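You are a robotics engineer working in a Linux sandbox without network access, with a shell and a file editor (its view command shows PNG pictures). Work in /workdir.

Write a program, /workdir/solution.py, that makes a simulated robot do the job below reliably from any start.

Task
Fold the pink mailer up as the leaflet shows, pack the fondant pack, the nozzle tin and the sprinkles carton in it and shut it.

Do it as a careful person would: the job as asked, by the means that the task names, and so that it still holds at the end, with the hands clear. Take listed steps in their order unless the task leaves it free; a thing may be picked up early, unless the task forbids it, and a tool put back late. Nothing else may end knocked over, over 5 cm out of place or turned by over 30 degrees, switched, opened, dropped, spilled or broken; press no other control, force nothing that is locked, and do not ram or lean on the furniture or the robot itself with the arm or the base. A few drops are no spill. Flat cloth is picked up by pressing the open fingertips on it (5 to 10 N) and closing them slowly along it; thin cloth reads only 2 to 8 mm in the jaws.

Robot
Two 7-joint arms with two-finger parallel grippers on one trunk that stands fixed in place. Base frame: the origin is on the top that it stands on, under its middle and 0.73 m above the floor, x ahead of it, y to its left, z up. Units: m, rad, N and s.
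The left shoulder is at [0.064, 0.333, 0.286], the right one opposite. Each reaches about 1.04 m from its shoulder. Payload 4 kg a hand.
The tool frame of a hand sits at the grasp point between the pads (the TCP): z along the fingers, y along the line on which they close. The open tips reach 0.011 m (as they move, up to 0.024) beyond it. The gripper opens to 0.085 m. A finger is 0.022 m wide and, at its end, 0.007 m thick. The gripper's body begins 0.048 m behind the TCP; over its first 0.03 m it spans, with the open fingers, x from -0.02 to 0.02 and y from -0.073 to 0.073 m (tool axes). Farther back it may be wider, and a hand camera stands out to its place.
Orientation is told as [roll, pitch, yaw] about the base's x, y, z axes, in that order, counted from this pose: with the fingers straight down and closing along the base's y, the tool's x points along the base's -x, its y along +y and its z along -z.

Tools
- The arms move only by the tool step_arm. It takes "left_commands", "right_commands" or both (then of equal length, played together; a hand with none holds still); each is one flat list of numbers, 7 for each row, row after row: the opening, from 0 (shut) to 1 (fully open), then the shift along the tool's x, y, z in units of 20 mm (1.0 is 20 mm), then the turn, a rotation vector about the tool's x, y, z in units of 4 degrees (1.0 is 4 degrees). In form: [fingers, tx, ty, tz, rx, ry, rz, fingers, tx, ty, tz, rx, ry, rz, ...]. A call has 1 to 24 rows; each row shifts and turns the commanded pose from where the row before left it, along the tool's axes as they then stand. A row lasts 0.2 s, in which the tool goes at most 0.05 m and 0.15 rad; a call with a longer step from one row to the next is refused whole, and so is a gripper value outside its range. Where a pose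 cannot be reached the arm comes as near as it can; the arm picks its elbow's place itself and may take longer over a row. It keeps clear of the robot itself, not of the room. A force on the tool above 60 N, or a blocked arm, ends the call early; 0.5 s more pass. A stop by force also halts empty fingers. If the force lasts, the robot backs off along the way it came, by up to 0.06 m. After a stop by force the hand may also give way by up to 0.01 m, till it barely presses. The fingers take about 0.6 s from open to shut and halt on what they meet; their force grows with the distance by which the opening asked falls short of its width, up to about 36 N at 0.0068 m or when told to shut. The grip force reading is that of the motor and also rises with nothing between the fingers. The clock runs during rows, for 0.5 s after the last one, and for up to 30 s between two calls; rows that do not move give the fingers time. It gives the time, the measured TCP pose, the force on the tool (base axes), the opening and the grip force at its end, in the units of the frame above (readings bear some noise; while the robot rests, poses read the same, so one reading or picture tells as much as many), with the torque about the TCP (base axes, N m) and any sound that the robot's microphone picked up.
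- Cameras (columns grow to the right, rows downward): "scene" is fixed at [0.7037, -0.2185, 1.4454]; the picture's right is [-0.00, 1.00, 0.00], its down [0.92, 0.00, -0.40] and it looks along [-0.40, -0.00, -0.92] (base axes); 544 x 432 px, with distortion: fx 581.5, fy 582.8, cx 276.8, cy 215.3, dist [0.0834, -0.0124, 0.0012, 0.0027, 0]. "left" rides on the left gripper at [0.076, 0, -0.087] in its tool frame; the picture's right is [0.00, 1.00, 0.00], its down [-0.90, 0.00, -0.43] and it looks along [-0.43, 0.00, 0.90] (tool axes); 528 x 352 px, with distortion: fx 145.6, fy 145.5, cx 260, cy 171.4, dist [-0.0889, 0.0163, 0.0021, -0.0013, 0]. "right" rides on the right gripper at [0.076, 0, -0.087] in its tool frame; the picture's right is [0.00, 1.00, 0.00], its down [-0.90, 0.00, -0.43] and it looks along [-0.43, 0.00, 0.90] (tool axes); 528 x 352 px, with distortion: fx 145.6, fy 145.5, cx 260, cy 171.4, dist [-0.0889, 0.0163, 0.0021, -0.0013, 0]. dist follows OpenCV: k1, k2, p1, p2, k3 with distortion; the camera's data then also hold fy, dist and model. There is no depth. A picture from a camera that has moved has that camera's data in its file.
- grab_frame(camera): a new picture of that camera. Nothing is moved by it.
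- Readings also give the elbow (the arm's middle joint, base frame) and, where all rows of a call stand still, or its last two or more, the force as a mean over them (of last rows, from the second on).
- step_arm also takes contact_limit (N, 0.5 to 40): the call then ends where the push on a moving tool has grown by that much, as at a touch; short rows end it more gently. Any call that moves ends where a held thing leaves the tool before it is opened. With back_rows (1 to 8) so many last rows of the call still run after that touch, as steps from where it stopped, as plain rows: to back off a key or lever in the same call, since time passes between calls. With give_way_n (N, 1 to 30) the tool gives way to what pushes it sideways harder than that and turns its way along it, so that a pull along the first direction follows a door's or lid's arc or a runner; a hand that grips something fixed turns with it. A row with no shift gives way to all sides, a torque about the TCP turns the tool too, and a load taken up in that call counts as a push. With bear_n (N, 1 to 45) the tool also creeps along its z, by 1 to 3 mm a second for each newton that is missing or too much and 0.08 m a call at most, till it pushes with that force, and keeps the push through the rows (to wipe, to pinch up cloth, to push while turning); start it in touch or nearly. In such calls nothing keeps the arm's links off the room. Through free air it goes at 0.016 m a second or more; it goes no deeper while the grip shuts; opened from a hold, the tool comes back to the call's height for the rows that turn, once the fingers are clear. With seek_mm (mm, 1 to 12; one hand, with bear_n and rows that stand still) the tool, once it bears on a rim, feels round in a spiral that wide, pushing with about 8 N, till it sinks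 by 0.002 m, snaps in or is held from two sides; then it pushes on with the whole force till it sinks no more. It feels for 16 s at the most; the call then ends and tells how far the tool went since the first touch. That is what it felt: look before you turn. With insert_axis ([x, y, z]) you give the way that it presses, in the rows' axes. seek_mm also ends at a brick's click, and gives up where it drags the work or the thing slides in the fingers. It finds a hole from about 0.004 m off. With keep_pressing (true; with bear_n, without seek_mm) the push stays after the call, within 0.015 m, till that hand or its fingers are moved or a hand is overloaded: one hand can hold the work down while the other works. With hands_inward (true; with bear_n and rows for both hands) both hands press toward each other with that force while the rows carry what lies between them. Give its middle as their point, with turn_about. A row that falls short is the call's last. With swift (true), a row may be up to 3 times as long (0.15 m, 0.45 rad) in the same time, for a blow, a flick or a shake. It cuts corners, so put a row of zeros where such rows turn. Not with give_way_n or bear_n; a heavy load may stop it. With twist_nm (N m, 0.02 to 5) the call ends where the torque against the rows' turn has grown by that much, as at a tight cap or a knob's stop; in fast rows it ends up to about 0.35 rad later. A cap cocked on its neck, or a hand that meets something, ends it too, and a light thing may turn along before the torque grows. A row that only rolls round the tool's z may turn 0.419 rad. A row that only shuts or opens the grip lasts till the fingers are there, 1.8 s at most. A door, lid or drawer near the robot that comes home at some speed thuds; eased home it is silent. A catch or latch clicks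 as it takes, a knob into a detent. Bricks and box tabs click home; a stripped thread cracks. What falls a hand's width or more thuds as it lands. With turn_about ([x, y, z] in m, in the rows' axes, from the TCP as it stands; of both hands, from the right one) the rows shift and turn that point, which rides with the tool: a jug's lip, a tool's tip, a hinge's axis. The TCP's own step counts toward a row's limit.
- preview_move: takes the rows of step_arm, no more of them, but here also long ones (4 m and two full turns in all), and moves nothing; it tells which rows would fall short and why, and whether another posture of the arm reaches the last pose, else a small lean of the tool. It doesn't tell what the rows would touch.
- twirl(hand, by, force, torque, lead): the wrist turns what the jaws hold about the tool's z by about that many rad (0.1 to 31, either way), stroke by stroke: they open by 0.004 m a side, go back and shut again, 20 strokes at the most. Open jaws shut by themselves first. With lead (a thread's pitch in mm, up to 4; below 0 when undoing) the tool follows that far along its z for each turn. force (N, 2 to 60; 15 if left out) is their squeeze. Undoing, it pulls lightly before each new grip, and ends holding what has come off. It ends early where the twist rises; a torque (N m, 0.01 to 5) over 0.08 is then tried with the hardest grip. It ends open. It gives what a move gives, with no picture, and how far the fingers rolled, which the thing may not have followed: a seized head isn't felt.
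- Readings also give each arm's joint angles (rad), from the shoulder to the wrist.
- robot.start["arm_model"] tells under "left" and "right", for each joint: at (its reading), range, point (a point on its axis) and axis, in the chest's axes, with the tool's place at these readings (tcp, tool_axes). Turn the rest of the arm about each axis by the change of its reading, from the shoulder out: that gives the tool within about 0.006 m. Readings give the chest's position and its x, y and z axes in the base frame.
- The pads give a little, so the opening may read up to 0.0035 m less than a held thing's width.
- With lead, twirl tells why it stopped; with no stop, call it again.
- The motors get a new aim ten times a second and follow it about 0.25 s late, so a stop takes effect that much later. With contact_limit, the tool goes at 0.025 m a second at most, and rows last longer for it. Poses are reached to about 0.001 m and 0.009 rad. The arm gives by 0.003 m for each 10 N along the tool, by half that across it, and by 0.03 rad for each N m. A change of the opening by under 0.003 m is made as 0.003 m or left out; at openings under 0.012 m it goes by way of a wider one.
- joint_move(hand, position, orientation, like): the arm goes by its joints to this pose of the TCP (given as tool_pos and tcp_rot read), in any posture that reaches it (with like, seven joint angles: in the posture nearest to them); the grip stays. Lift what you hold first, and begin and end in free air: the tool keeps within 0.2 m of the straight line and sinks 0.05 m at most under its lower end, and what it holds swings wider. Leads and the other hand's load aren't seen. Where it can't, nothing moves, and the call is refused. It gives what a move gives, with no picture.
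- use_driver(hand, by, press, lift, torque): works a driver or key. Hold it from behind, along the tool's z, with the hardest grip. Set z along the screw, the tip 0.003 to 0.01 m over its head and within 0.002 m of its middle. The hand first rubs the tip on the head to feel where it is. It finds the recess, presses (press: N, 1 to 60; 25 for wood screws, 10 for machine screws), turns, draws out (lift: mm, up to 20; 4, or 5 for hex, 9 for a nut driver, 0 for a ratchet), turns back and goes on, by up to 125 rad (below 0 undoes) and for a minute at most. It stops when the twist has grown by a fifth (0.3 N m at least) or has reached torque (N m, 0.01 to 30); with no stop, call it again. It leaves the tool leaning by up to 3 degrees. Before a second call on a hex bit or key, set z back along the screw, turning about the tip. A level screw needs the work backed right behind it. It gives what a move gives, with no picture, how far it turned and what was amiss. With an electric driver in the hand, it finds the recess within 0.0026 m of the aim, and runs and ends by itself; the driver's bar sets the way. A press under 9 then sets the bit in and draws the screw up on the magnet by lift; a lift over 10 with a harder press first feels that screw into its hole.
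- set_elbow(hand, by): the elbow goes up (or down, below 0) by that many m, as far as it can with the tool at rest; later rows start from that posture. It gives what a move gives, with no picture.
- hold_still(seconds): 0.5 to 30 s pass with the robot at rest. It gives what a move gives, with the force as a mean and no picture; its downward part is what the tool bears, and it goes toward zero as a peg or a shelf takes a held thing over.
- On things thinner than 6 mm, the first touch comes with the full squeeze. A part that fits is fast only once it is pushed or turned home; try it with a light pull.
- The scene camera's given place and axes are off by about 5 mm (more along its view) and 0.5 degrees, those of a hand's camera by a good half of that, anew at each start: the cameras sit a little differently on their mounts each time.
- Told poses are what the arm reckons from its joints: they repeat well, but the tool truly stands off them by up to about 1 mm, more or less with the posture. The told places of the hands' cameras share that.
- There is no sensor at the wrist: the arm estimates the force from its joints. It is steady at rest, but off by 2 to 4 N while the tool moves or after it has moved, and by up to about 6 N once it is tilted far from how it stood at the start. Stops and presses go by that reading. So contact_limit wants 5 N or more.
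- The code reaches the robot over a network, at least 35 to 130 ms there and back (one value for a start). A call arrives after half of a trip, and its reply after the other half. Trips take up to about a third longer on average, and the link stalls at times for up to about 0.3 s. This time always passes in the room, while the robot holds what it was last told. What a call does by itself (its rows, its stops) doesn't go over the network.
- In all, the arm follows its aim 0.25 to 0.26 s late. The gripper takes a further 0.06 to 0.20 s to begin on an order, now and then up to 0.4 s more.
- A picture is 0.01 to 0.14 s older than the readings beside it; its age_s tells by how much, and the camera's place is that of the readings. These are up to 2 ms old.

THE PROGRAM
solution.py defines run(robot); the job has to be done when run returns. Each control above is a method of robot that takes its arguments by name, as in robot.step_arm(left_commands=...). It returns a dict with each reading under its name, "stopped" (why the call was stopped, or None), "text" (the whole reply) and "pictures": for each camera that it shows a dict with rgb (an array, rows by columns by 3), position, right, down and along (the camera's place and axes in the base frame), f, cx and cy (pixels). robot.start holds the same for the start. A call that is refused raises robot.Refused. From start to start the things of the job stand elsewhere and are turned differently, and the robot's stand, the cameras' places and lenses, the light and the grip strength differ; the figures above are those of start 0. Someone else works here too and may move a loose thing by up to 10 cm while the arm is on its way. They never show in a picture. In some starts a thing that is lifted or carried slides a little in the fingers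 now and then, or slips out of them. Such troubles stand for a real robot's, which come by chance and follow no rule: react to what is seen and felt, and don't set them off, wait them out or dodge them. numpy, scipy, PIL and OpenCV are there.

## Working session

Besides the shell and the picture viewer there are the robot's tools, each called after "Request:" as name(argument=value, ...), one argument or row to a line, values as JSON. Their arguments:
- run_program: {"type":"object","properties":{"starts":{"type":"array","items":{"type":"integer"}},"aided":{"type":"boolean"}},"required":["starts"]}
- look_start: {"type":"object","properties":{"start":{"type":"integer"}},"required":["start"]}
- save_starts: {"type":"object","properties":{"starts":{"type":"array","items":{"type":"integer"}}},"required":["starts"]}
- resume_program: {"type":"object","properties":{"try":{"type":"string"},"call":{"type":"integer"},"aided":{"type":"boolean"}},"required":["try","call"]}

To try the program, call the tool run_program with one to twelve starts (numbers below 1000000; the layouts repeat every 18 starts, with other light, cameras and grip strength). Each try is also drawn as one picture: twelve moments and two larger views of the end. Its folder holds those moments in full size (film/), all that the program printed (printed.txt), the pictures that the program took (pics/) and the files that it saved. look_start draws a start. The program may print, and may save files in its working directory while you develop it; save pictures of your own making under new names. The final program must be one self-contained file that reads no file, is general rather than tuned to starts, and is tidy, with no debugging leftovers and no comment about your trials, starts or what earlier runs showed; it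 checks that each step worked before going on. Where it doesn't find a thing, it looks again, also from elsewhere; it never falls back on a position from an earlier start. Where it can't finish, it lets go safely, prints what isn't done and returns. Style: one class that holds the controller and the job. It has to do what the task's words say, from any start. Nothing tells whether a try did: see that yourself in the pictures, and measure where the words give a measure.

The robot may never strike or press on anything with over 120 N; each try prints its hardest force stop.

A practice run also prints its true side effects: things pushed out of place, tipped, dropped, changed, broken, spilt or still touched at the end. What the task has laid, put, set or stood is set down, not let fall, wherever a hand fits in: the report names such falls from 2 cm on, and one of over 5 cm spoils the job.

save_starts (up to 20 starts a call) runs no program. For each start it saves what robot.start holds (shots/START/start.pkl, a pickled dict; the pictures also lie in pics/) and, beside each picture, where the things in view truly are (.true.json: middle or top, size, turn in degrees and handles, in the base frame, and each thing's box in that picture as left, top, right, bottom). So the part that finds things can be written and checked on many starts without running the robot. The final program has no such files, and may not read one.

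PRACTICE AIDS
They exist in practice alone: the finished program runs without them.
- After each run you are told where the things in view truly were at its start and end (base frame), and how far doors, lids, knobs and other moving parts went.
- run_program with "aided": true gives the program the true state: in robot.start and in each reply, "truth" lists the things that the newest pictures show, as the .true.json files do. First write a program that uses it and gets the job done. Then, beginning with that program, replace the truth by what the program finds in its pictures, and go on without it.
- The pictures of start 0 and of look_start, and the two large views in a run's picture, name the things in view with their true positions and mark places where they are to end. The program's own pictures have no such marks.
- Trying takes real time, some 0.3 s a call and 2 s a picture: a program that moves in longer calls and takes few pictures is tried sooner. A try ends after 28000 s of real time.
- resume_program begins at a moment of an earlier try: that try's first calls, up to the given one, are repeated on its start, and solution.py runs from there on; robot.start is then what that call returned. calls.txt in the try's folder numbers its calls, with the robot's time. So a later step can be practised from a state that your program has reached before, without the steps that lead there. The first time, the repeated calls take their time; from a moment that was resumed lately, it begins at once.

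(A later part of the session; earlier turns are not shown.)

```bash
cd /workdir; cat src/e_fold.py
```

```text
    # ---- Folding ----

    @staticmethod
    def hand(side):
        """The hand that stands at an end of the mailer while its lid points toward the robot."""
        return HANDS[side < 0]

    def approach(self, goals):
        """Brings hands to poses over the mailer, and looks till it lies where they take it to be."""
        for _ in range(3):
            self.travel(goals)
            moved = self.look()[1]
            if moved < 6:
                return
            if moved > 30:
                break
        raise RuntimeError('the mailer has moved')

    def drag_track(self):
        """A blank that points away from the robot first slides sideways, so that its lid leads over free table."""
        (x, y, yaw), goal = self.site, PLACES['flat'][:2]
        return [(.75 * x + .25 * goal[0], goal[1]), goal] if sin(yaw) < 0 and abs(y - goal[1]) > 35 else [goal]

    def drag(self):
        """Slides the flat blank to its place under a fingertip, which slips on it by about half the way."""
        for _ in range(9):
            way = np.array([*self.drag_track()[0], 0]) - self.box[:3, 3]
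            if np.linalg.norm(way) < 18:
                return
            hand = 'left' if way[1] > 0 else 'right'
            start = carry(self.box, (0, 35, 3)) + 55 * unit(way)
            end = start + unit(way) * min(1.6 * np.linalg.norm(way), 160)
            lean = -np.degrees(np.arcsin(np.clip((end[0] - self.room + 70) / 333, 0, .5)))
            tip = lambda point, z: aim(point + z * Z, 0, (lean, 0))
            self.rest(HANDS[hand == 'left'])
            self.grip({hand: 0})
            self.travel({hand: tip(start, 70)}, WORLD)
            if self.look()[1] > 15:
                continue
            self.move(hand, tip(start, 5), base=WORLD)
            self.move(hand, tip(start, -5), base=WORLD, speed=40)
            self.move(hand, tip(end, -5), base=WORLD, speed=100)
            self.lift(hand, 110)
            self.belief.update(x=self.belief['x'] + (end - start)[0] / 2, y=self.belief['y'] + (end - start)[1] / 2)
            self.look()
        raise RuntimeError('the blank does not follow the finger')

    @staticmethod
    def holding_pose(side, u, lean):
        """Open fingertips on both sides of the back wall's hinge keep the blank from sliding and turning."""
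        return aim((side * u, 62, 3), 90 - 90 * side, (side * lean, 0), 68, x=11)

    def bear_down(self, hand, pose, force=23):
        self.move(hand, up(pose, 5))
        self.move(hand, up(pose, -8), speed=40)
        for _ in range(6):
            if self.push(hand) > force:
                return
            self.lift(hand, -min(3, (force + 5 - self.push(hand)) / 5))

    def fold_front(self):
        """Lifts the front wall by its edge, then folds it far over, so that it springs back to about upright.

        For the lift the other hand presses close to the hinge, or the floor would rise too, and pushes back.
        """
        def tip(out, z, lean=0):
            return aim((side * 25, -56.5 - out, z), 90 - 90 * side, (side * lean, 0), y=-7 * side)

        def begin(hold, gap, force):
            self.grip({holder: gap, pusher: 0})
            self.approach({holder: up(hold, 70), pusher: tip(65, 70)})
            self.bear_down(holder, hold, force)
            self.move(pusher, tip(65, 8))

        def finish(path, back, angle, least):
            self.move(pusher, *(tip(*point) for point in path))
            self.wait(3)
            self.move(pusher, *(tip(*point) for point in back), tip(50, 80))
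            self.lift(holder, 85)
            self.confirm('front', angle, least)

        if self.belief['front'] < 22:
            self.drag()
        facing = 1 if sin(self.belief['yaw']) > 0 else -1
        side = -facing if cos(self.belief['yaw']) > 0 else facing
        holder, pusher = self.hand(-side * facing), self.hand(side * facing)
        lift, over = flap_path(57.5, 45, 148, 12)
        over = [(*point, min(20, 7 * i)) for i, point in enumerate(over)]
        if self.belief['front'] < 22:
            begin(aim((side * 25, 22, 3), 90, (0, 12), 50, x=11), 50, 28)
            braced = frame((0, -5, 0)) @ np.linalg.inv(self.box) @ self.target[holder]
            self.play({pusher: [tip(65, -2), tip(56, -2), tip(45.5, -1)], holder: [None, None, braced]}, speed=40)
            finish(lift + [(26, 44), (17, 49)], [], 36, 22)
            self.rest()
        if self.belief['front'] < 62:
            begin(self.holding_pose(-side, 5, 20), 68, 23)
            finish(lift[3:] + over, over[-2:0:-2], 78, 62)

    def take_front(self, hand, pose):
        """Pinches the standing front wall, which may lean outward, from above."""
        ahead = frame((0, -9, 0)) @ pose
        self.grip({hand: 54})
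        self.approach({hand: up(ahead, 50)})
        self.move(hand, ahead, pose)
        self.pinch(hand)

    def slide(self, stage, *hands):
        """Slides the mailer, which these hands hold, to the place for a stage."""
        moves = [on_table(*site) @ np.linalg.inv(self.box) for site in glide(self.site, PLACES[stage], 6)]
        self.play({hand: [move @ self.target[hand] for move in moves] for hand in hands}, 90, 25, WORLD)
        self.belief.update(zip(SITE, PLACES[stage]))

    def let_go(self, hand):
        self.grip({hand: 36})
        self.move(hand, drawn_back(self.target[hand], 60), base=WORLD)
        self.rest()

    def place(self, stage):
        """Brings the mailer to the place for a stage, with the hand whose wrist has to roll least for it."""
        def twist(hand, pose):
            postures = [self.posture(hand, on_table(*site) @ pose) for site in glide(self.site, PLACES[stage], 6)]
            postures.append(self.posture(hand, self.box @ pose))
            return max(abs(wrap(roll - bearing)) for roll, _, bearing in postures)

        x, y, yaw = self.site - PLACES[stage]
        if np.hypot(x, y) > 14 or abs(wrap(yaw)) > 5:
            poses = [aim((0, -56.5, 31), camera) for camera in (0, 180)]
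            hand, pose = min(itertools.product(HANDS, poses), key=lambda option: twist(*option))
            self.rest(HANDS[hand == 'left'])
            self.take_front(hand, pose)
            self.slide(stage, hand)
            self.let_go(hand)

    def crease_side(self, side):
        """Folds in both ears at one end, and rolls the inner wall over onto the outer one."""
        self.place('flat')
        holder, pusher = self.hand(-side), self.hand(side)
        hold = self.holding_pose(-side, 45, 8)
        self.grip({holder: 68, pusher: 0})
        self.approach({holder: up(hold, 70), pusher: aim((side * 132, -90, 80), -90)})
        self.bear_down(holder, hold)
        for name, fold, angle, least in (('front ear', self.fold_front_ear, 85, 60),
                                         ('back ear', self.fold_back_ear, 86, 68), ('inner', self.fold_inner, 89, 68)):
            if (name, side) not in self.done:
                fold(pusher, side)
                self.confirm((name, side), angle, least)
                self.done.add((name, side))
        self.lift(holder, 85)

    def fold_front_ear(self, hand, side):
        """Pushes low and far out on the ear. A push higher up would tip the wall over and dig the ear in."""
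        def tip(angle, z=17):
            off = 7 * abs(sin(angle)) + 11 * abs(cos(angle)) + 1.5
            return aim((side * (100 + 41 * cos(angle) + off * sin(angle)), -61 + 41 * sin(angle) - off * cos(angle), z),
                       -90, (0, -np.interp(angle, (-25, 19), (0, 5))))

        self.travel({hand: tip(-25, 80)})
        self.move(hand, tip(-25))
        if not self.move(hand, *map(tip, np.linspace(0, 152, 9)), contact_limit=13):
            raise RuntimeError('the front ear is stuck')
        self.wait(3)
        self.move(hand, tip(120), tip(80), tip(80, 80), aim((side * 130, 78, 80), -90, (0, -8)))
        self.expect({'front': 76}, 6)

    def fold_back_ear(self, hand, side):
        tip = lambda out, z: aim((side * (100 + out), 78, z), -90, (0, -8), y=7 * side)
        lift, over = flap_path(50, 38, 152)
        self.travel({hand: tip(58, 80)})
        self.move(hand, tip(58, 8))
        self.move(hand, tip(58, -1), tip(41, -1), speed=40)
        self.move(hand, *(tip(*point) for point in lift + over))
        self.wait(3)
        self.move(hand, *(tip(*point) for point in over[:0:-2]), tip(20, 80))

    def fold_inner(self, hand, side):
        tip = lambda u, z: aim((side * u, 5, z), -90, (-side * np.interp(u, (165, 200), (0, 6)), 0), y=7 * side)
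        self.travel({hand: tip(232, 80)})
        self.move(hand, tip(232, 8))
        self.move(hand, tip(232, -1), tip(213, -1), speed=40)
        self.move(hand, *(tip(165 + out, z) for out, z in flap_path(57, 45, 90)[0]))
        self.move(hand, *(tip(*point) for point in ((189, 46), (170, 46), (150, 40), (134, 28), (128, 14), (128, 6))),
                  speed=120)
        self.wait(3)
        self.move(hand, tip(134, 30), tip(165, 80))
        self.expect({('rim', side): 10}, 3)

    def raise_back(self):
        """Raises the back wall by its ears, hand over hand. The right hand keeps holding it."""
        def grasp(side, start, lean, angle):
            ear = (side * 100, 56.5 + 27 * cos(start) - 26 * sin(start), 27 * sin(start) + 26 * cos(start) - 5.5)
            return turn(X, angle - start, np.array([0, 56.5, 1.5])) @ aim(ear, -90, (0, -lean))

        angles = np.maximum((0, 24, 40, 66, 88), min(self.belief['back'], 66))
        strokes = list(zip((1, -1, 1, -1), angles, (3, -3, 0, 10), angles[1:]))
        self.grip(dict.fromkeys(HANDS, 34))
        self.approach({self.hand(side): up(grasp(side, start, lean, start), 60) for side, start, lean, _ in strokes[:2]})
        for count, (side, start, lean, end) in enumerate(strokes):
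            hand, other, pose = self.hand(side), self.hand(-side), grasp(side, start, lean, start)
            self.move(hand, up(pose, 50), pose)
            self.pinch(hand)
            if count == 3:
                self.slide('raised', *HANDS)
            if count:
                self.grip({other: 34})
                self.move(other, drawn_back(self.target[other], 60), base=WORLD)
            self.expect({'back': .6 * start})
            self.move(hand, *(up(grasp(side, start, lean, angle), -1) for angle in np.linspace(start, end, 5)[1:]),
                      spin=25)
        self.slide('first end', 'right')
        self.expect({'back': 86}, 3)
        self.expect({('back ear', side): 89 for side in SIDES}, 2)

    def raise_outer(self, side):
        """Lifts an outer wall off the table, then pushes it upright, so that it springs back to about half way."""
        hand = self.hand(side)
        tip = lambda u, z, lean=6: aim((side * u, 8, z), -90, (side * lean, -9), y=7 * side)
        self.grip({hand: 0})
        self.approach({hand: tip(182, 90)})
        for squeeze in (14, 18, 22, None):
            if self.belief['outer', side] > 13:
                break
            if squeeze is None:
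                raise RuntimeError('the outer wall does not rise with the finger')
            self.move(hand, tip(182, 10))
            self.move(hand, tip(178, 1), tip(169 - squeeze, 1), speed=50)
            self.move(hand, *(tip(103 + (66 - squeeze) * cos(a), 2 + 62 * sin(a) - a / 10) for a in (5, 12, 20, 30, 40, 50)),
                      speed=120)
            self.wait(2)
            self.move(hand, tip(175, 45), tip(182, 90))
            self.expect({('outer', side): 18}, 8)
            self.gauge(('outer', side), self.look(CAMERAS)[0], (0, 6, 12))
        self.move(hand, *(tip(u, z, 8) for u, z in ((178, 6), (158, 8), (142, 20), (125, 32), (106, 38))), speed=120)
        self.wait(2.5)
        self.move(hand, tip(155, 36, 8), tip(160, 95, 8))
        self.expect({('rim', side): 10, ('inner', side): 89}, 5)
        self.confirm(('outer', side), 48, 32)

    def press_rim(self, hand, side, u):
        """Presses on the double wall's top with the palm, at u, while the hand rolls about that point."""
        def palm(z, roll):
            return turn(Y, -side * roll, np.array([side * u, 0, z + 42])) @ aim((side * u, 30, z), -90, (0, -51))

        z = 24
        self.move(hand, palm(38, -17), palm(z, -17), speed=40)
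        for roll, force in ((-17, 20), (6, 22), (14, 22), (22, 22), (22, 50), (24, 50), (26, 50), (28, 50)):
            self.move(hand, palm(z, roll), speed=30, spin=14)
            for _ in range(5):
                if self.clicks < 2 and self.push(hand) < force - 4:
                    z -= min(7, (force - self.push(hand)) / 2.6)
                    self.move(hand, palm(z, roll), speed=30)
            if force > 40:
                self.wait(1)
            if self.clicks > 1:
                break
        self.move(hand, palm(20, 14), palm(24, -17), palm(38, -17), speed=60)

    def latch(self, side):
        """Takes the double wall between the open fingers, and presses on its top till its tabs click home.

        The inner finger pushes the inner wall upright over the slots. The outer finger stays clear, or its friction
        would take the push.
        """
        def pad(u, z, gap, lean, v=8, fore=-9):
            return aim((side * u, v, z), -90, (side * lean, fore), gap, y=-side * gap / 2), gap

        hand, self.clicks = self.hand(side), 0
        self.grip({hand: 85})
        self.move(hand, pad(156, 90, 85, 15), pad(156, 34, 85, 15))
        self.raise_elbow(hand)
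        self.move(hand, pad(130, 42, 85, 15), pad(104.5, 53, 85, 15), speed=100)
        self.move(hand, pad(104.5, 53, 65, 15), pad(104.5, 53, 45, 15), pad(104.5, 42, 40, 8), pad(104.5, 36, 32, 0),
                  speed=60)
        self.move(hand, pad(105, 38, 32, 0, 15, -25), pad(105, 40, 32, 0, 21, -36), speed=40)
        self.raise_elbow(hand)
        self.move(hand, pad(105, 42, 32, 0, 30, -51), speed=40)
        for u in (107, 110, 105):
            try:
                if self.clicks < 2:
                    self.press_rim(hand, side, u)
            except RuntimeError as trouble:
                print(f'Trouble while pressing the tabs home: {trouble}.')
        self.move(hand, pad(105, 50, 32, 0, 21, -38), pad(105, 75, 32, 0, 8, -20), speed=80)
        self.move(hand, aim((side * 120, -10, 125), -90, (0, -9)))
        if not self.clicks:
            self.expect({('outer', side): 55, ('rim', side): 25, ('inner', side): 90}, 15)
            raise RuntimeError('the tabs did not click home')
        self.expect({('outer', side): 89.6, ('rim', side): 85, ('inner', side): 95, ('front ear', side): 90,
                     ('back ear', side): 90, 'front': 90}, .3)
        self.expect({'back': 88}, 1.5)
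        self.done.add(('rim', side))

    def first_end(self):
        if ('rim', 1) not in self.done:
            self.place('raising')
            self.raise_back()
            self.raise_outer(1)
            self.latch(1)
            self.let_go('right')

    def second_end(self):
        if ('rim', -1) not in self.done:
            self.place('second end')
            self.take_front('left', aim((55, -56.5, 26), 0, (12, 0)))
            self.raise_outer(-1)
            self.latch(-1)
            self.rest('right')
            self.slide('packing', 'left')
            self.let_go('left')
```

```bash
cd /workdir; cat src/d_pack.py src/f_shut.py src/g_run.py
```

```text
    # ---- Looking round ----

    def survey(self):
        """Finds the blank and the things. Views from several sides also give the errors of the cameras' mounts."""
        views = [self.view(camera, picture) for camera, picture in self.robot.start['pictures'].items()]
        self.grip(dict.fromkeys(HANDS, 85))
        for x, y, z, camera, lean in ((330, 230, 220, -90, 0), (300, 190, 200, 0, 15), (290, 120, 150, 90, 0)):
            self.travel({hand: aim((x, y * side, z), camera * side, (lean, 0)) for hand, side in FLANK.items()}, WORLD)
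            views += self.photo(*HANDS)
        self.rest()
        views += self.photo(*CAMERAS)
        self.belief.update(x=250, y=0)
        self.search(views, 330, np.arange(-180, 180, 6))
        mounts = {(camera, part): (0, spread * (1.7 if camera == 'scene' else 1)) for camera in CAMERAS
                  for part, spread in zip((*range(6), 'blur'), (2, 2, 2.5, .2, .2, .2, .3))}
        self.fit(views, 20, mounts)
        if self.misfit(views[-3:]) > .1:
            raise RuntimeError('the flat mailer is not found')
        self.overview = views
        self.room = 450 if self.over_table([(x, y, 0) for x in (440, 480) for y in (-200, 0, 200)]) else 700
        for name in ITEMS:
            self.find(name, views)

    def over_table(self, points):
        return all(sum(self.sample(view, view.ground, np.array(points) * (1, 1, 0)) for view in self.overview) > 0)

    def find(self, name, views):
        """Finds a thing in views; where they do not show it, the hands look from further places."""
        stations = [(hand, aim((x, y * side, 220), camera * side, (lean, 0)))
                    for x, y, camera, lean in ((280, 130, 20, 15), (270, 500, 30, 15), (330, 300, -60, 0))
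                    for hand, side in FLANK.items()]
        thing = self.spot(name, views)
        while not thing and stations:
            hand, pose = stations.pop(0)
            self.travel({hand: pose}, WORLD)
            views = views + self.photo(hand, 'scene')
            thing = self.spot(name, views)
            self.rest(hand)
        if not thing:
            raise RuntimeError(f'the {name} is not found')
        self.things[name] = thing

    # ---- Carrying the things ----

    @staticmethod
    def block(pose, size, along=True):
        """Balls that fill a thing; its length lies along the pose's x, or else along its y."""
        offsets = np.outer(np.linspace(-.5, .5, 3) * (size[0] - size[1] + 6), X if along else Y) + size[2] / 2 * Z
        return np.column_stack([carry(pose, offsets), [size[1] / 2 + 1] * 3])

    def standing(self):
        """Balls that fill the trunk and the raised panels of the mailer."""
        card = self.card()
        card = card[card[:, 2] > 12]
        return np.vstack([TRUNK, np.column_stack([card, [5] * len(card)])])

    def others(self, name):
        """Balls that fill the other things on the table."""
        return np.vstack([np.zeros((0, 4))] + [self.block(thing.pose, thing.size) for key, thing in self.things.items()
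                                               if key != name and key not in self.packed])

    def free(self, hand, pose, gap, obstacles):
        """Whether an arm can hold a pose, its wrist bent down, with its hand clear of obstacles, table and room."""
        balls, arm = hand_balls(pose, gap), (pose @ WRIST)[:3] - SHOULDER[hand]
        reach = np.linalg.norm(arm)
        if not NEAREST_WRIST - 1 < reach < 690:
            return False
        forearm = np.arcsin(arm[2] / reach) - np.arccos((FOREARM ** 2 + reach ** 2 - UPPER_ARM ** 2) / (2 * FOREARM * reach))
        bend = forearm - np.arctan2(pose[2, 2], pose[:2, 2] @ unit(arm[:2]))
        return (wrap(np.degrees(bend)) > 5 and (balls[6:, 2] - balls[6:, 3]).min() > 6 and clearance(balls, obstacles) > 3
                and (balls[:, 0] - balls[:, 3]).min() > -125 and (balls[:, 0] + balls[:, 3]).max() < self.room)

    def strain(self, hand, pose, gap, obstacles):
        """How awkward a pose is for an arm; infinite where it is not to be had."""
        roll, _, bearing = self.posture(hand, pose)
        twist = abs(wrap(roll - bearing))
        if twist > 152 or not self.free(hand, pose, gap, obstacles):
            return np.inf
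        return max(0, twist - 120) / 2 + max(0, np.linalg.norm((pose @ WRIST)[:3] - SHOULDER[hand]) - 480) / 4

    def grasps(self, name, pose, hands=HANDS, turns=(0, 90, 180, 270), leans=range(-40, 49, 8)):
        """Ways to take a thing that lies in a pose: the hand leans along the faces that it squeezes."""
        size = self.things[name].size
        for hand in hands:
            obstacles = np.vstack([self.standing(), self.others(name), hand_balls(self.target[HANDS[hand == 'left']], 85)])
            for angle, lean in itertools.product(turns, leans):
                width = size[angle % 180 == 0]
                hold = aim((0, 0, 5 + 11 * abs(sin(lean))), 0, (lean, 0), width)
                gap = min(85, width + 26)
                strain = self.strain(hand, pose @ turn(Z, angle) @ hold, gap, obstacles)
                if strain < np.inf:
                    cost = strain + abs(lean - 8) / 2 + 30 * (angle % 180 > 0) + 25 * (FLANK[hand] * pose[1, 3] < -40)
                    yield SimpleNamespace(hand=hand, angle=angle, hold=hold, width=width, gap=gap, obstacles=obstacles,
                                          cost=cost)

    def packing_grasps(self, name, pose, hands=HANDS):
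        """Grasps that lean away from the standing lid once the thing is in the mailer."""
        return self.grasps(name, pose, hands, (0, 180), (8, 16, 24, 30))

    def way(self, grasp, start, goal, size=None):
        """Poses on to a goal, straight or by a detour in front of the trunk, that keep the hand and its load clear."""
        hand, gap = grasp.hand, grasp.width if size else grasp.gap
        behind = start if start is not None and start[0, 3] < goal[0, 3] else goal
        for detour in (0, 140):
            via = frame((detour, 0, 0)) @ behind
            leg = [frame((share * detour, 0, 0)) @ behind for share in (0, .5, 1)] if detour else []
            poses = leg[1:] + self.route(hand, goal, via) if behind is start else self.route(hand, via, start) + leg[1::-1]
            loads = [self.block(pose @ np.linalg.inv(grasp.hold), size, grasp.angle % 180 == 0)
                     for pose in poses] if size else []
            if (all(self.free(hand, pose, gap, grasp.obstacles) for pose in poses)
                    and all(clearance(load, self.standing()) > 0 for load in loads)):
                return poses
        return None

    def choose(self, name, grasps, destinations):
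        """The cheapest grasp that the arm can follow unhindered to one of its destinations, with the ways there.

        A destination is a list of poses that the thing passes.
        """
        thing = self.things[name]
        for grasp in sorted(grasps, key=lambda grasp: grasp.cost)[:24]:
            hand, take = grasp.hand, thing.pose @ turn(Z, grasp.angle) @ grasp.hold
            grasp.there = self.way(grasp, None, up(drawn_back(take, 20), 35))
            if not grasp.there or not self.reaches(hand, grasp.there + [take]):
                continue
            for stations in destinations(grasp)[:8]:
                first, *rest = (station @ grasp.hold for station in stations)
                grasp.onward = self.way(grasp, up(take, CARRY_HEIGHT), first, thing.size)
                if (grasp.onward and all(self.free(hand, pose, grasp.width, grasp.obstacles) for pose in rest)
                        and self.reaches(hand, grasp.there[1::2] + [take] + grasp.onward + rest)):
                    return grasp
        return None

    def reaches(self, hand, poses):
        rows = self.rows(self.target[hand], [(pose, 60) for pose in poses])
        try:
            return 'fall short' not in self.robot.preview_move(**{hand + '_commands': rows})['text']
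        except self.robot.Refused:
            return False

    def pick_up(self, name, grasp):
        """Takes a thing, with looks at it on the way down and a light touch at the end."""
        hand, thing = grasp.hand, self.things[name]
        self.grip({hand: grasp.gap})
        self.move(hand, *grasp.there, base=WORLD, speed=240, spin=42)
        for height in (thing.size[2] - 8, 0):
            seen = self.fit_thing(name, self.photo(hand), thing.pose[:2, 3], thing.size)
            change = np.linalg.inv(thing.pose) @ seen.pose if seen else frame((100, 0, 0))
            angle = wrap(2 * heading(change[:, 0])) / 2
            if np.linalg.norm(change[:2, 3]) > 10 or abs(angle) > 15:
                raise RuntimeError(f'the {name} is not where it was')
            thing.pose = thing.pose @ on_table(*change[:2, 3] / 2, angle / 3)
            take = thing.pose @ turn(Z, grasp.angle) @ grasp.hold
            if height:
                self.move(hand, up(drawn_back(take, 12), height), base=WORLD)
        self.touched.add(name)
        if not self.move(hand, take, base=WORLD, speed=25, contact_limit=7):
            raise RuntimeError(f'a finger came down on the {name}')
        self.grip({hand: 0})
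        if abs(self.opening(hand) - grasp.width) > 7:
            self.grip({hand: grasp.gap})
            raise RuntimeError(f'the fingers did not close on the {name}')
        self.held = (name, grasp)
        self.lift(hand, CARRY_HEIGHT)

    def take_along(self, poses):
        name, grasp = self.held
        self.move(grasp.hand, *poses, base=WORLD, speed=160)
        if self.opening(grasp.hand) < grasp.width - 9:
            raise RuntimeError(f'the {name} has slipped out')

    def set_down(self, level):
        """Lowers the held thing till it stands, at the level or earlier, lets go and returns its pose."""
        name, grasp = self.held
        hand = grasp.hand
        load = lambda: self.target[hand] @ np.linalg.inv(grasp.hold)
        self.move(hand, up(self.target[hand], min(0, level + 14 - load()[2, 3])), base=WORLD, speed=90)
        self.move(hand, up(self.target[hand], level - .5 - load()[2, 3]), base=WORLD, speed=25, contact_limit=8)
        pose, self.held = load(), None
        self.grip({hand: grasp.width + 9})
        self.move(hand, up(drawn_back(self.target[hand], 25), 30), base=WORLD, speed=100)
        return pose

    def let_down(self):
        """Ends a carry that went wrong."""
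        name, grasp = self.held
        if self.opening(grasp.hand) > grasp.width - 9:
            self.target[grasp.hand] = self.measured(grasp.hand)
            self.move(grasp.hand, up(self.target[grasp.hand], 8 - self.target[grasp.hand][2, 3]), base=WORLD,
                      speed=25, contact_limit=8)
        self.held = None
        self.grip({grasp.hand: grasp.width + 9})

    def refind(self, name):
        self.find(name, self.photo(*CAMERAS))

    def park(self, name, keep_clear):
        """Moves a thing to a free place on the table from which it can be packed."""
        thing, others, places = self.things[name], self.others(name), {hand: [] for hand in HANDS}
        for hand, x, y, yaw in itertools.product(HANDS, (220, 255, 290, 335), range(280, 440, 25), range(0, 180, 30)):
            if x > 300 and hand == 'left':
                continue
            pose = on_table(x, y * FLANK[hand], yaw)
            balls = self.block(pose, thing.size)
            if (clearance(balls, keep_clear) > 8 and clearance(balls, others) > 28
                    and self.over_table(carry(pose, list(itertools.product((-48, 48), (-32, 32), [0]))))):
                cost = min((grasp.cost for grasp in self.packing_grasps(name, pose, [hand])), default=80)
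                places[hand].append((cost + y / 12, pose))

        def destinations(grasp):
            stations = [(cost, pose @ turn(Z, grasp.angle + flip)) for cost, pose in places[grasp.hand] for flip in (0, 180)]
            stations = [(cost + self.strain(grasp.hand, pose @ grasp.hold, grasp.width + 9, grasp.obstacles), pose)
                        for cost, pose in stations]
            return [[up(pose, CARRY_HEIGHT)] for cost, pose in sorted(stations, key=lambda item: item[0]) if cost < np.inf]

        grasp = self.choose(name, self.grasps(name, thing.pose), destinations)
        if not grasp:
            raise RuntimeError(f'there is no way to move the {name}')
        self.pick_up(name, grasp)
        self.take_along(grasp.onward)
        pose = self.set_down(0)
        thing.pose = on_table(*pose[:2, 3], heading(pose[:, 0]) - grasp.angle)
        self.rest(grasp.hand)

    def swept(self):
        """Balls that cover the table where the mailer is going to slide, first flat and then with its lid raised."""
        sites = [self.site, *((*place, self.site[2]) for place in self.drag_track()), *PLACES.values()]
        rim, points = self.edge_points[::4, 1:4], []
        for start, goal in zip(sites, sites[1:]):
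            if goal is PLACES['raised']:
                rim = rim[(np.abs(rim[:, :2]) < (165, 70)).all(axis=1)]
            points += [carry(on_table(*site), rim) for site in (start, *glide(start, goal, 12))]
        points = np.unique(np.rint(np.vstack(points) / 8), axis=0) * 8
        return np.column_stack([points + 12 * Z, [18] * len(points)])

    def clear_table(self):
        """Moves the things that lie in the blank's way."""
        zone = self.swept()
        for name in sorted(ITEMS, key=lambda name: -self.things[name].pose[0, 3]):
            def make_way(again):
                if again:
                    self.refind(name)
                thing = self.things[name]
                handy = any(grasp.cost < 9 for grasp in self.packing_grasps(name, thing.pose))
                if not handy or clearance(self.block(thing.pose, thing.size), zone) < 0:
                    self.park(name, zone)
            self.attempt(f'moving the {name} aside', make_way)

    def pack(self, name, again):
        self.look(CAMERAS)
        self.place('packing')
        if not (again and self.inside(name, 'left')):
            if len(self.packed) == 2:
                self.spread('left')
            if again:
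                self.rest()
                self.refind(name)
            self.put_in(name)
        self.packed.append(name)
        self.rest()

    def put_in(self, name):
        """Sets a thing down in its place in the mailer, lengthwise from front to back."""
        slot = lambda: self.box @ up(on_table(ITEMS[name][2], 4, -90), 74)
        gate = lambda hand, height: self.box @ up(on_table(190 * FLANK[hand], -10, -90), height)
        for _ in range(3):
            grasp = self.choose(name, self.packing_grasps(name, self.things[name].pose),
                                lambda grasp: [[gate(grasp.hand, CARRY_HEIGHT), gate(grasp.hand, 74), slot()]])
            if grasp:
                break
            self.park(name, np.column_stack([self.card() * (1, 1, 0), [70] * len(self.face_points)]))
        else:
            raise RuntimeError(f'there is no way to pack the {name}')
        hand = grasp.hand
        self.pick_up(name, grasp)
        self.take_along(grasp.onward)
        self.look()
        self.take_along([gate(hand, 74) @ grasp.hold, slot() @ grasp.hold])
        height = self.set_down(3)[2, 3]
        self.lift(hand, 45)
        if height > 14 or not self.inside(name, hand):
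            raise RuntimeError(f'the {name} does not lie in the mailer')

    def inside(self, name, hand):
        """Whether a look from above shows a thing within the mailer's walls."""
        self.travel({hand: aim((ITEMS[name][2], 20, 110), -90, (0, -12), 50)})
        view, = self.photo(hand)
        grid = carry(self.box, list(itertools.product(range(-92, 93, 4), range(-52, 53, 4), [26])))
        return 16 * (self.sample(view, view.colours[name], grid) > .5).sum() > 500

    def spread(self, hand):
        """Opens the fingers between the first two things to make room for the third."""
        between = lambda z: aim((0, 4, z), -90, (0, -8))
        self.grip({hand: 0})
        self.approach({hand: between(100)})
        self.move(hand, between(35))
        self.move(hand, between(8), speed=25, contact_limit=8)
        for gap in (30, 44, 58, 20):
            self.grip({hand: gap})
        self.move(hand, between(100))
        self.rest(hand)

    # ---- Shutting ----

    @staticmethod
    def on_lid(tilt, off=0., along=75, u=0):
        """Open fingertips on the lid's outer face."""
        return aim(carry(lid_frame(tilt), (u, 1.5 + off, along)), 90, (0, -12), 70, x=-11)

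    @staticmethod
    def at_tuck(tilt, bend, along=30, off=0., u=68):
        """A level hand that reaches in from the right, with its fingers flat to the bent tuck flap."""
        flap = lid_frame(tilt) @ frame((0, 0, 109.7)) @ turn(X, bend)
        return flap @ frame((-u - 24, off, along)) @ turn(Y, 90)

    @staticmethod
    def beside(side):
        return aim((side * 150, -40, 200), 90 - 90 * side, (0, -8))

    def lower_lid(self):
        """Folds both wings in and tips the lid till they are between the walls, then sets its crease."""
        def wing(side, fold, tilt):
            return (lid_frame(tilt) @ turn(Z, -side * fold, np.array([side * 92., 0, 0]))
                    @ aim((side * 124, 0, 67), 90 - 90 * side, (-side * 3, 0)))

        def both(poses):
            return {self.hand(side): poses(side) for side in SIDES}

        def leave(side):
            hand, pose = self.hand(side), drawn_back(wing(side, 94, 40), 36)
            self.grip({hand: 40})
            self.move(hand, pose, frame((side * 55, 0, 0)) @ pose, self.beside(side))

        self.place('packing')
        self.grip(dict.fromkeys(HANDS, 36))
        self.approach(both(lambda side: drawn_back(wing(side, 0, 2), 55)))
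        self.play(both(lambda side: [wing(side, 0, 2)]))
        self.pinch(*HANDS)
        self.play(both(lambda side: [wing(side, fold, 2) for fold in np.linspace(0, 94, 9)[1:]]))
        stations = list(zip(glide(self.site, PLACES['shutting'], 6), np.linspace(2, 40, 7)[1:]))
        self.play(both(lambda side: [on_table(*site) @ wing(side, 94, tilt) for site, tilt in stations]), base=WORLD,
                  spin=18)
        self.belief.update(zip(SITE, PLACES['shutting']))
        self.expect({'back': 91.3}, 1)
        self.expect({'lid': 40, ('wing', 1): 87, ('wing', -1): 87})
        on = lambda tilt, off=0: self.on_lid(tilt, off, u=25)
        leave(1)
        self.grip({'left': 70})
        self.travel({'left': up(on(40, 10), 70)})
        self.raise_elbow('left')
        self.move('left', on(40, 10))
        self.move('left', on(40), speed=50)
        leave(-1)
        self.move('left', on(50), on(62), on(70), on(78), speed=80)
        self.wait(3)
        self.move('left', on(68), on(58), on(50), speed=60)
        self.move('left', on(46, 15), up(on(46, 15), 40))
        self.confirm('lid', 55, 42)

    def tuck_in(self):
        """Creases the tuck flap, pushes it in behind the front wall and presses the lid down."""
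        tilt = self.belief['lid']
        pinch = lambda bend, u=68: self.at_tuck(tilt, bend, u=u)
        face = lambda lid, bend, off=0, u=68: self.at_tuck(lid, bend, 18, 8.5 + off, u)
        stop = lambda off, z: aim((-30, 56.5 + off + .268 * (59 - z), z), 90, (0, -15), 70, x=-11)
        self.grip({'left': 70, 'right': 50})
        self.travel({'right': self.beside(-1), 'left': stop(25, 165)})
        self.swing('right', self.box @ pinch(0, 160), TUCKING_JOINTS)
        self.move('left', stop(25, 135), stop(14, 44))
        self.move('left', stop(0, 44), speed=60)
        self.move('right', pinch(0))
        self.pinch('right')
        self.move('right', *map(pinch, np.linspace(0, 90, 8)))
        self.wait(3)
        self.move('right', pinch(70), pinch(50))
        self.grip({'right': 40})
        self.move('right', pinch(50, 102), face(tilt, 48, 16, 102))
        self.grip({'right': 0})
        self.move('right', face(tilt, 48, 16))
        self.move('right', *(face(tilt, bend) for bend in (56, 68, 82, 98, 116)), speed=80)
        self.move('right', face(60, 116), face(66, 114), face(71, 108), face(72, 98), speed=60)
        self.move('right', face(70, 90, 6), face(70, 90, 6, 150))
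        top = lambda angle, off=0: self.on_lid(angle, off, 85)
        self.move('left', stop(14, 44), stop(40, 125), top(62, 15))
        self.move('left', top(70), top(80), top(91), speed=80)
        self.wait(4)
        self.move('left', top(84), speed=15)
        self.lift('left', 100)
        self.move('right', pinch(20, 180), spin=42)
        self.swing('right', self.box @ self.beside(-1), RESTING_JOINTS)
        self.rest()
        self.expect({'tuck': 89}, 1)
        self.confirm('lid', 89, 82)

    # ---- The job ----

    def attempt(self, what, step, tries=5):
        """Runs a step. After a mishap the hands withdraw and the step begins again."""
        for count in range(tries):
            try:
                return step(count > 0)
            except (RuntimeError, self.robot.Refused) as trouble:
                print(f'Trouble while {what}: {trouble}.')
                self.withdraw()
        raise RuntimeError(f'{what} keeps failing')

    def steps(self):
        def folding(folds, action, *arguments):
            def step(again):
                if again:
                    self.review(folds)
                action(*arguments)
            return step

        return [('looking for the mailer and the things', lambda again: self.survey()),
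                ('clearing the table', lambda again: self.clear_table()),
                ('folding the front wall', folding(['front'], self.fold_front)),
                *(('creasing the ears and inner wall of an end', folding([], self.crease_side, side)) for side in SIDES),
                ('locking the first end', folding(['back', ('outer', 1)], self.first_end)),
                ('locking the second end', folding([('outer', -1)], self.second_end)),
                *((f'packing the {name}', lambda again, name=name: self.pack(name, again)) for name in ITEMS),
                ('lowering the lid', folding(['lid'], self.lower_lid)),
                ('tucking the lid in', folding(['lid', 'tuck'], self.tuck_in))]

    def run(self):
        steps = self.steps()
        try:
            while steps:
                self.attempt(*steps[0])
                steps.pop(0)
            print('The mailer is folded, packed and shut.')
        except (RuntimeError, self.robot.Refused) as trouble:
            print(f'Stopped: {trouble}. Not done: ' + '; '.join(what for what, _ in steps) + '.')
            self.grip({hand: max(self.gap[hand], 50) for hand in HANDS})


def run(robot):
    MailerJob(robot).run()
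```

```bash
cd /workdir; cat dev/mk.py dev/tail.py dev/mid.py dev/lg.sh dev/sub.py src/build.sh; ls runs | tail -12; ls runs/065_start47 runs/065_start47/film
```

```text
#!/usr/bin/env python3
# usage: mk.py [run step] [until=N] [extra.py]  -> builds solution.py with the dev tail
import sys, zlib, base64, pickle, subprocess
a=sys.argv[1:]; extra=[x for x in a if x.endswith('.py')]; until=[x for x in a if '=' in x]; a=[x for x in a if x not in extra+until]
subprocess.run(['/workdir/src/build.sh','dev/tail.py',*extra])
with open('/workdir/solution.py','a') as f:
    for x in until:
        k,v=x.split('='); f.write(f'{k.upper()} = {v.split(",") if k=="watch" else v}\n')
    if a:
        raw=open(f'/workdir/runs/{a[0]}/state{int(a[1]):02d}.pkl','rb').read(); print('resume at call',pickle.loads(raw)[1])
        f.write(f'STATE = {base64.b85encode(zlib.compress(raw,9))!r}\n')


import pickle, time, sys, zlib, base64, copy
np.set_printoptions(precision=1, suppress=True, linewidth=220)
TRUE = {'front': 'front wall', 'back': 'back wall', 'lid': 'lid', 'tuck': 'tuck flap'}
for k, s in ((1, 'right'), (-1, 'left')):
    TRUE.update({(a, k): f'{s} {b}' for a, b in (('front ear', 'front ear'), ('back ear', 'back ear'), ('outer', 'outer wall'), ('rim', 'wall top'), ('inner', 'inner wall'), ('wing', 'lid wing'))})
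short = lambda n: n if isinstance(n, str) else ''.join(w[:2] for w in n[0].split()) + '+-'[n[1] < 0]
STATE = None; UNTIL = None; WATCH = (); SILL = False
def log(*a):
    with open('log.txt', 'a') as f: print(*a, file=f)
def where():
    f = sys._getframe(1); out = []
    while f:
        n = f.f_code.co_name
        if n not in ('send', 'play', 'move', 'note', 'where', 'attempt', 'step', 'run', '<lambda>', '<listcomp>', 'call', 'report'): out.append(f'{n}:{f.f_lineno}' if len(out) == 0 else n)
        if n == 'attempt': break
        f = f.f_back
    return '<'.join(out[:3])
class Count:
    def __init__(s, robot): s.robot = robot; s.start = robot.start; s.Refused = robot.Refused; s.n = 0
    def __getattr__(s, name):
        def call(**k):
            s.n += 1; return getattr(s.robot, name)(**k)
        return call
class Dev(MailerJob):
    keep = True; said = {}; quiet = False
    def __init__(s, robot):
        s.T = {}; s.fresh = set(); s.dump = []; s.shots = 0; s.sill = {}; super().__init__(Count(robot))
    def note(s, rep):
        for t in rep.get('truth') or []: s.T[t['name']] = t; s.fresh.add(t['name'])
        ex = [l for l in rep.get('text', '').split('\n') if l and not l.startswith(('left_', 'right_', 'chest', 'time', 'left joints', 'right joints', 'stops so far'))]
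        r = super().note(rep)
        if s.quiet: return r
        if not rep.get('pictures') and hasattr(s, 'belief'):
            out = f"   c{s.robot.n} t{rep.get('time', 0):.0f} {where().rsplit('<', 1)[0]}"
            for h in HANDS:
                P = s.measured(h); key = (tuple(P[:3, 3].round()), round(s.opening(h)))
                if s.said.get(h) != key or abs(np.array(s.last[h + '_ft_force'])).max() > 6:
                    out += f" |{h[0].upper()} {carry(np.linalg.inv(s.box), P[:3, 3] + tip_reach(min(85, s.opening(h))) * P[:3, 2]).round().astype(int)} g{s.opening(h):.0f} F{np.round(s.box[:3, :3].T @ s.last[h + '_ft_force']).astype(int)}"
                s.said[h] = key
                E = 1000 * np.array(s.last[h + '_elbow']); W = (P @ WRIST)[:3]
                A = np.array([(*p, 50) for a, b in ((SHOULDER[h], E), (E, W), (W, W + 200 * P[:3, 2])) for p in np.linspace(a, b, 8)]); A = np.vstack([A, hand_balls(P, 40)])
                c = (np.hypot(np.maximum(467 - A[:, 0], 0), np.maximum(np.abs(A[:, 2] - 382) - 28, 0)) - A[:, 3]).min(); q = np.degrees(s.last[h + '_joint angles'])
                if c < 20 and SILL or abs(q[6]) > 165: out += f" SILL{h[0]}{c:.0f} q{q.round().astype(int)}"
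            if any(w in where() for w in WATCH) and s.T:
                s.fresh = set()
                for c in HANDS:
                    if s.target[c][2, 3] < 140:
                        for t in s.robot.grab_frame(camera=c).get('truth') or []: s.T[t['name']] = t; s.fresh.add(t['name'])
                for n, k in TRUE.items():
                    if 'pink mailer ' + k in s.fresh:
                        t = s.T['pink mailer ' + k]['now']
                        if abs(t - s.said.get(('w', n), 0)) > 1: out += f' {short(n)}={t:.0f}'; s.said['w', n] = t
            log(out, (str(ex)[:230] if ex else '').replace('; the commanded pose is now the measured one', '').replace('stopped in ', ''))
        return r
    def view(s, camera, picture):
        v = super().view(camera, picture); s.shots += 1; v.n = s.shots
        if s.keep:
            pickle.dump(dict(camera=camera, picture={**picture, 'rgb': cv2.imencode('.png', np.asarray(picture['rgb'], np.uint8))[1]}, last={k: x for k, x in s.last.items() if k not in ('pictures', 'truth')}, T=s.T, belief=s.belief, expected=s.expected, white=s.white, things=s.things), open(f'view{s.shots:03d}.pkl', 'wb'))
        return v
    def true_pose(s):
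        m = s.T['pink mailer']; a = m['yaw']
        for n, k, o in (('front wall', -1, 0), ('back wall', 1, 0), ('left outer wall', 1, -90), ('right outer wall', -1, -90)):
            t = s.T.get('pink mailer ' + n)
            if t and 'pink mailer ' + n in s.fresh: b = heading(k * np.array(t['axis'])) + o; a = a + np.clip(wrap(b - a), -.5, .5) if abs(wrap(b - a)) < 3 else b; break
        return np.array([1000 * m['centre'][0], 1000 * m['centre'][1], a])
    def report(s, tag):
        b = s.site; out = f"{tag} t{s.last['time']:.0f} v{s.shots} at{b}"
        if s.T and 'pink mailer' in s.T:
            e = b - s.true_pose(); e[2] = wrap(e[2]); out += f" err{e}{'' if 'pink mailer' in s.fresh else 'OLD'}"
        for n, k in TRUE.items():
            if 'pink mailer ' + k in s.fresh or not s.T:
                t = s.T['pink mailer ' + k]['now'] if s.T else np.nan; key = (round(np.nan_to_num(t) / 3), round(s.belief[n] / 3))
                if s.said.get(n, (0, 0)) != key: out += f" {short(n)}={t:.0f}/{s.belief[n]:.0f}"
                s.said[n] = key
        s.fresh = set(); log(out)
    def thing_errors(s, names=ITEMS):
        for n, t in s.things.items():
            if n in s.T and n in names:
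                T = s.T[n]; log('  THING', n, (1000 * np.array(T['centre'])).round(), T['yaw'], 'err', np.array([*(t.pose[:2, 3] - 1000 * np.array(T['centre'][:2])), wrap(2 * (heading(t.pose[:, 0]) - T['yaw'])) / 2]), f'm{t.misfit:.2f}')
    def locate(s, views, *a, **k):
        t = time.process_time(); r = super().locate(views, *a, **k); s.quiet or s.report(f' LOOK {where()} {"".join(v.camera[0] for v in views)} d{r[0]:.1f} m{r[1]:.3f} cpu{time.process_time() - t:.1f}'); return r
    def gauge(s, name, *a, **k):
        r = super().gauge(name, *a, **k); s.quiet or log(f' GAUGE {short(name)} {r:.0f}'); return r
    def survey(s):
        super().survey(); s.report('SURVEY'); s.thing_errors()
    def fit_thing(s, name, views, place, size):
        t = super().fit_thing(name, views, place, size)
        if not s.quiet and 'pick_up' in where():
            T = s.T.get(name); log(' FIT', name, t and (t.pose[:2, 3].round(1), round(heading(t.pose[:, 0])), round(t.misfit, 2)), T and ((1000 * np.array(T['centre'])).round(), T['yaw']))
        return t
    def pick_up(s, name, g, *a, **k):
        log(f' PICK {name} at {s.things[name].pose[:2, 3]} {g.hand} angle {g.angle} lean {np.degrees(np.arcsin(-g.hold[0, 2])):.0f} cost {g.cost:.0f} for {where()}'); super().pick_up(name, g, *a, **k)
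    def withdraw(s, *a, **k):
        log('TROUBLE', repr(sys.exc_info()[1])); super().withdraw(*a, **k)
    SKIP = ('robot', 'last', 'edge_points', 'face_points', 'T', 'fresh', 'dump', 'sill')
    def checkpoint(s, i):
        d = {k: v for k, v in s.__dict__.items() if k not in s.SKIP}
        d['overview'] = [SimpleNamespace(camera=v.camera, told=v.told, f=v.f, centre=v.centre, ground=v.ground.astype(np.int8)) for v in s.overview]
        pickle.dump((i, s.robot.n, d), open(f'state{i:02d}.pkl', 'wb'))
    def steps(s):
        steps = super().steps(); first = 0
        if STATE:
            first, s.robot.n, d = pickle.loads(zlib.decompress(base64.b85decode(STATE))); s.__dict__.update(d)
        def wrapped(i, what, step):
            def call(again):
                if not again: s.checkpoint(i)
                log(f'STEP {i} {what} c{s.robot.n} t{s.last["time"]:.0f}' + ' AGAIN' * again); return step(again)
            return call
        return [(st[0], wrapped(i, *st[:2]), *st[2:]) for i, st in enumerate(steps)][first:UNTIL]
def run(robot):
    job = Dev(robot); job.run(); job.photo('scene'); job.report('END'); print('end', job.robot.n, job.last['time'])
def truth(s, tag='', names=None):
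    s.fresh = set()
    for c in CAMERAS:
        for t in s.robot.grab_frame(camera=c).get('truth') or []: s.T[t['name']] = t; s.fresh.add(t['name'])
    B = np.linalg.inv(on_table(*s.true_pose())); out = f'{tag} true{s.true_pose()} z{s.T["pink mailer"]["centre"][2]}'
    for n, k in TRUE.items():
        t = s.T.get('pink mailer ' + k)
        if t and t['name'] in s.fresh and (names is None or short(n) in names): out += f' {short(n)}={t["now"]}{carry(B, 1000 * np.array(t["centre"])).round().astype(int)}'
    log(out)
#!/usr/bin/env python3
# usage: mid.py run step view "gaps" "code" [mk args] : resume in mid-step with the belief stored in a view file
import sys, pickle, subprocess
run, step, view, gaps, code, *rest = sys.argv[1:]
d = pickle.load(open(f'/workdir/runs/{run}/view{int(view):03d}.pkl', 'rb'))
open('/tmp/mid.py', 'w').write(f'''
BELIEF, EXPECTED = {({k: float(v) for k, v in d['belief'].items()})!r}, {({k: tuple(map(float, v)) for k, v in d['expected'].items()})!r}
def run(robot):
    s = Dev(robot); s.steps(); s.belief, s.expected = BELIEF, EXPECTED
    s.target = {{h: s.measured(h) for h in HANDS}}; s.gap = dict(zip(HANDS, {gaps}))
    try:
        {code}
    except RuntimeError as e: print('TROUBLE', e); log('TROUBLE', e)
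    s.photo('scene'); s.report('END')
''')
subprocess.run(['/workdir/dev/mk.py', run, step, *rest, '/tmp/mid.py'])
#!/bin/bash
# lg.sh run [width]: compact log
sed 's/ SILL[lr][-0-9]* q\[[^]]*\]//g; s/<[a-z]*_end//; s/^   //; s/ t[0-9]* / /; s/locate:[0-9]*<look<//; s/cpu[0-9.]* //; s/  */ /g; s/\[ /[/g; s/the held thing left the tool/HTL/; s/out of reach, approached as far as the arm can/OOR/' /workdir/runs/$1/log.txt | cut -c1-${2:-170}
def sub(f,a,b):
    f='/workdir/'+(f if '/' in f or f[1]!='_' else 'src/'+f); s=open(f).read(); assert s.count(a)==1,(f,s.count(a),a); open(f,'w').write(s.replace(a,b))
def cut(f,a,b,new):
    f='/workdir/'+(f if '/' in f or f[1]!='_' else 'src/'+f); s=open(f).read(); i=s.index(a); j=s.index(b,i+1) if b else len(s); open(f,'w').write(s[:i]+new+s[j:])
#!/bin/bash
# usage: build.sh [dev tail files...]
cd /workdir
cat src/[a-z]_*.py > solution.py
for f in "$@"; do cat $f >> solution.py; done
python3 -m py_compile solution.py && python3 -m pyflakes solution.py 2>/dev/null; wc -l solution.py
062_start27
062_start7
063_start23
064_start23
065_start40
065_start42
065_start44
065_start47
065_start48
065_start51
065_start52
065_start53
runs/065_start47:
calls.txt
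film
film.png
log.txt
pics
printed.txt
solution.py
state00.pkl
state01.pkl
state02.pkl
state03.pkl
state04.pkl
state05.pkl
view001.pkl
view002.pkl
view003.pkl
view004.pkl
view005.pkl
view006.pkl
view007.pkl
view008.pkl
view009.pkl
view010.pkl
view011.pkl
view012.pkl
view013.pkl
view014.pkl
view015.pkl
view016.pkl
view017.pkl
view018.pkl
view019.pkl
view020.pkl
view021.pkl
view022.pkl
view023.pkl
view024.pkl
view025.pkl
view026.pkl
view027.pkl
view028.pkl
view029.pkl
view030.pkl
view031.pkl
view032.pkl
view033.pkl
view034.pkl
view035.pkl
view036.pkl
view037.pkl
view038.pkl
view039.pkl
view040.pkl
view041.pkl
view042.pkl
view043.pkl
view044.pkl
view045.pkl
view046.pkl
view047.pkl
view048.pkl
view049.pkl
view050.pkl
view051.pkl
view052.pkl
view053.pkl
view054.pkl
view055.pkl
view056.pkl
view057.pkl
view058.pkl
view059.pkl
view060.pkl
view061.pkl
view062.pkl
view063.pkl

runs/065_start47/film:
00_0s.png
01_24s.png
02_58s.png
03_76s.png
04_101s.png
05_128s.png
06_161s.png
07_204s.png
08_237s.png
09_266s.png
10_311s.png
11_360s.png
```

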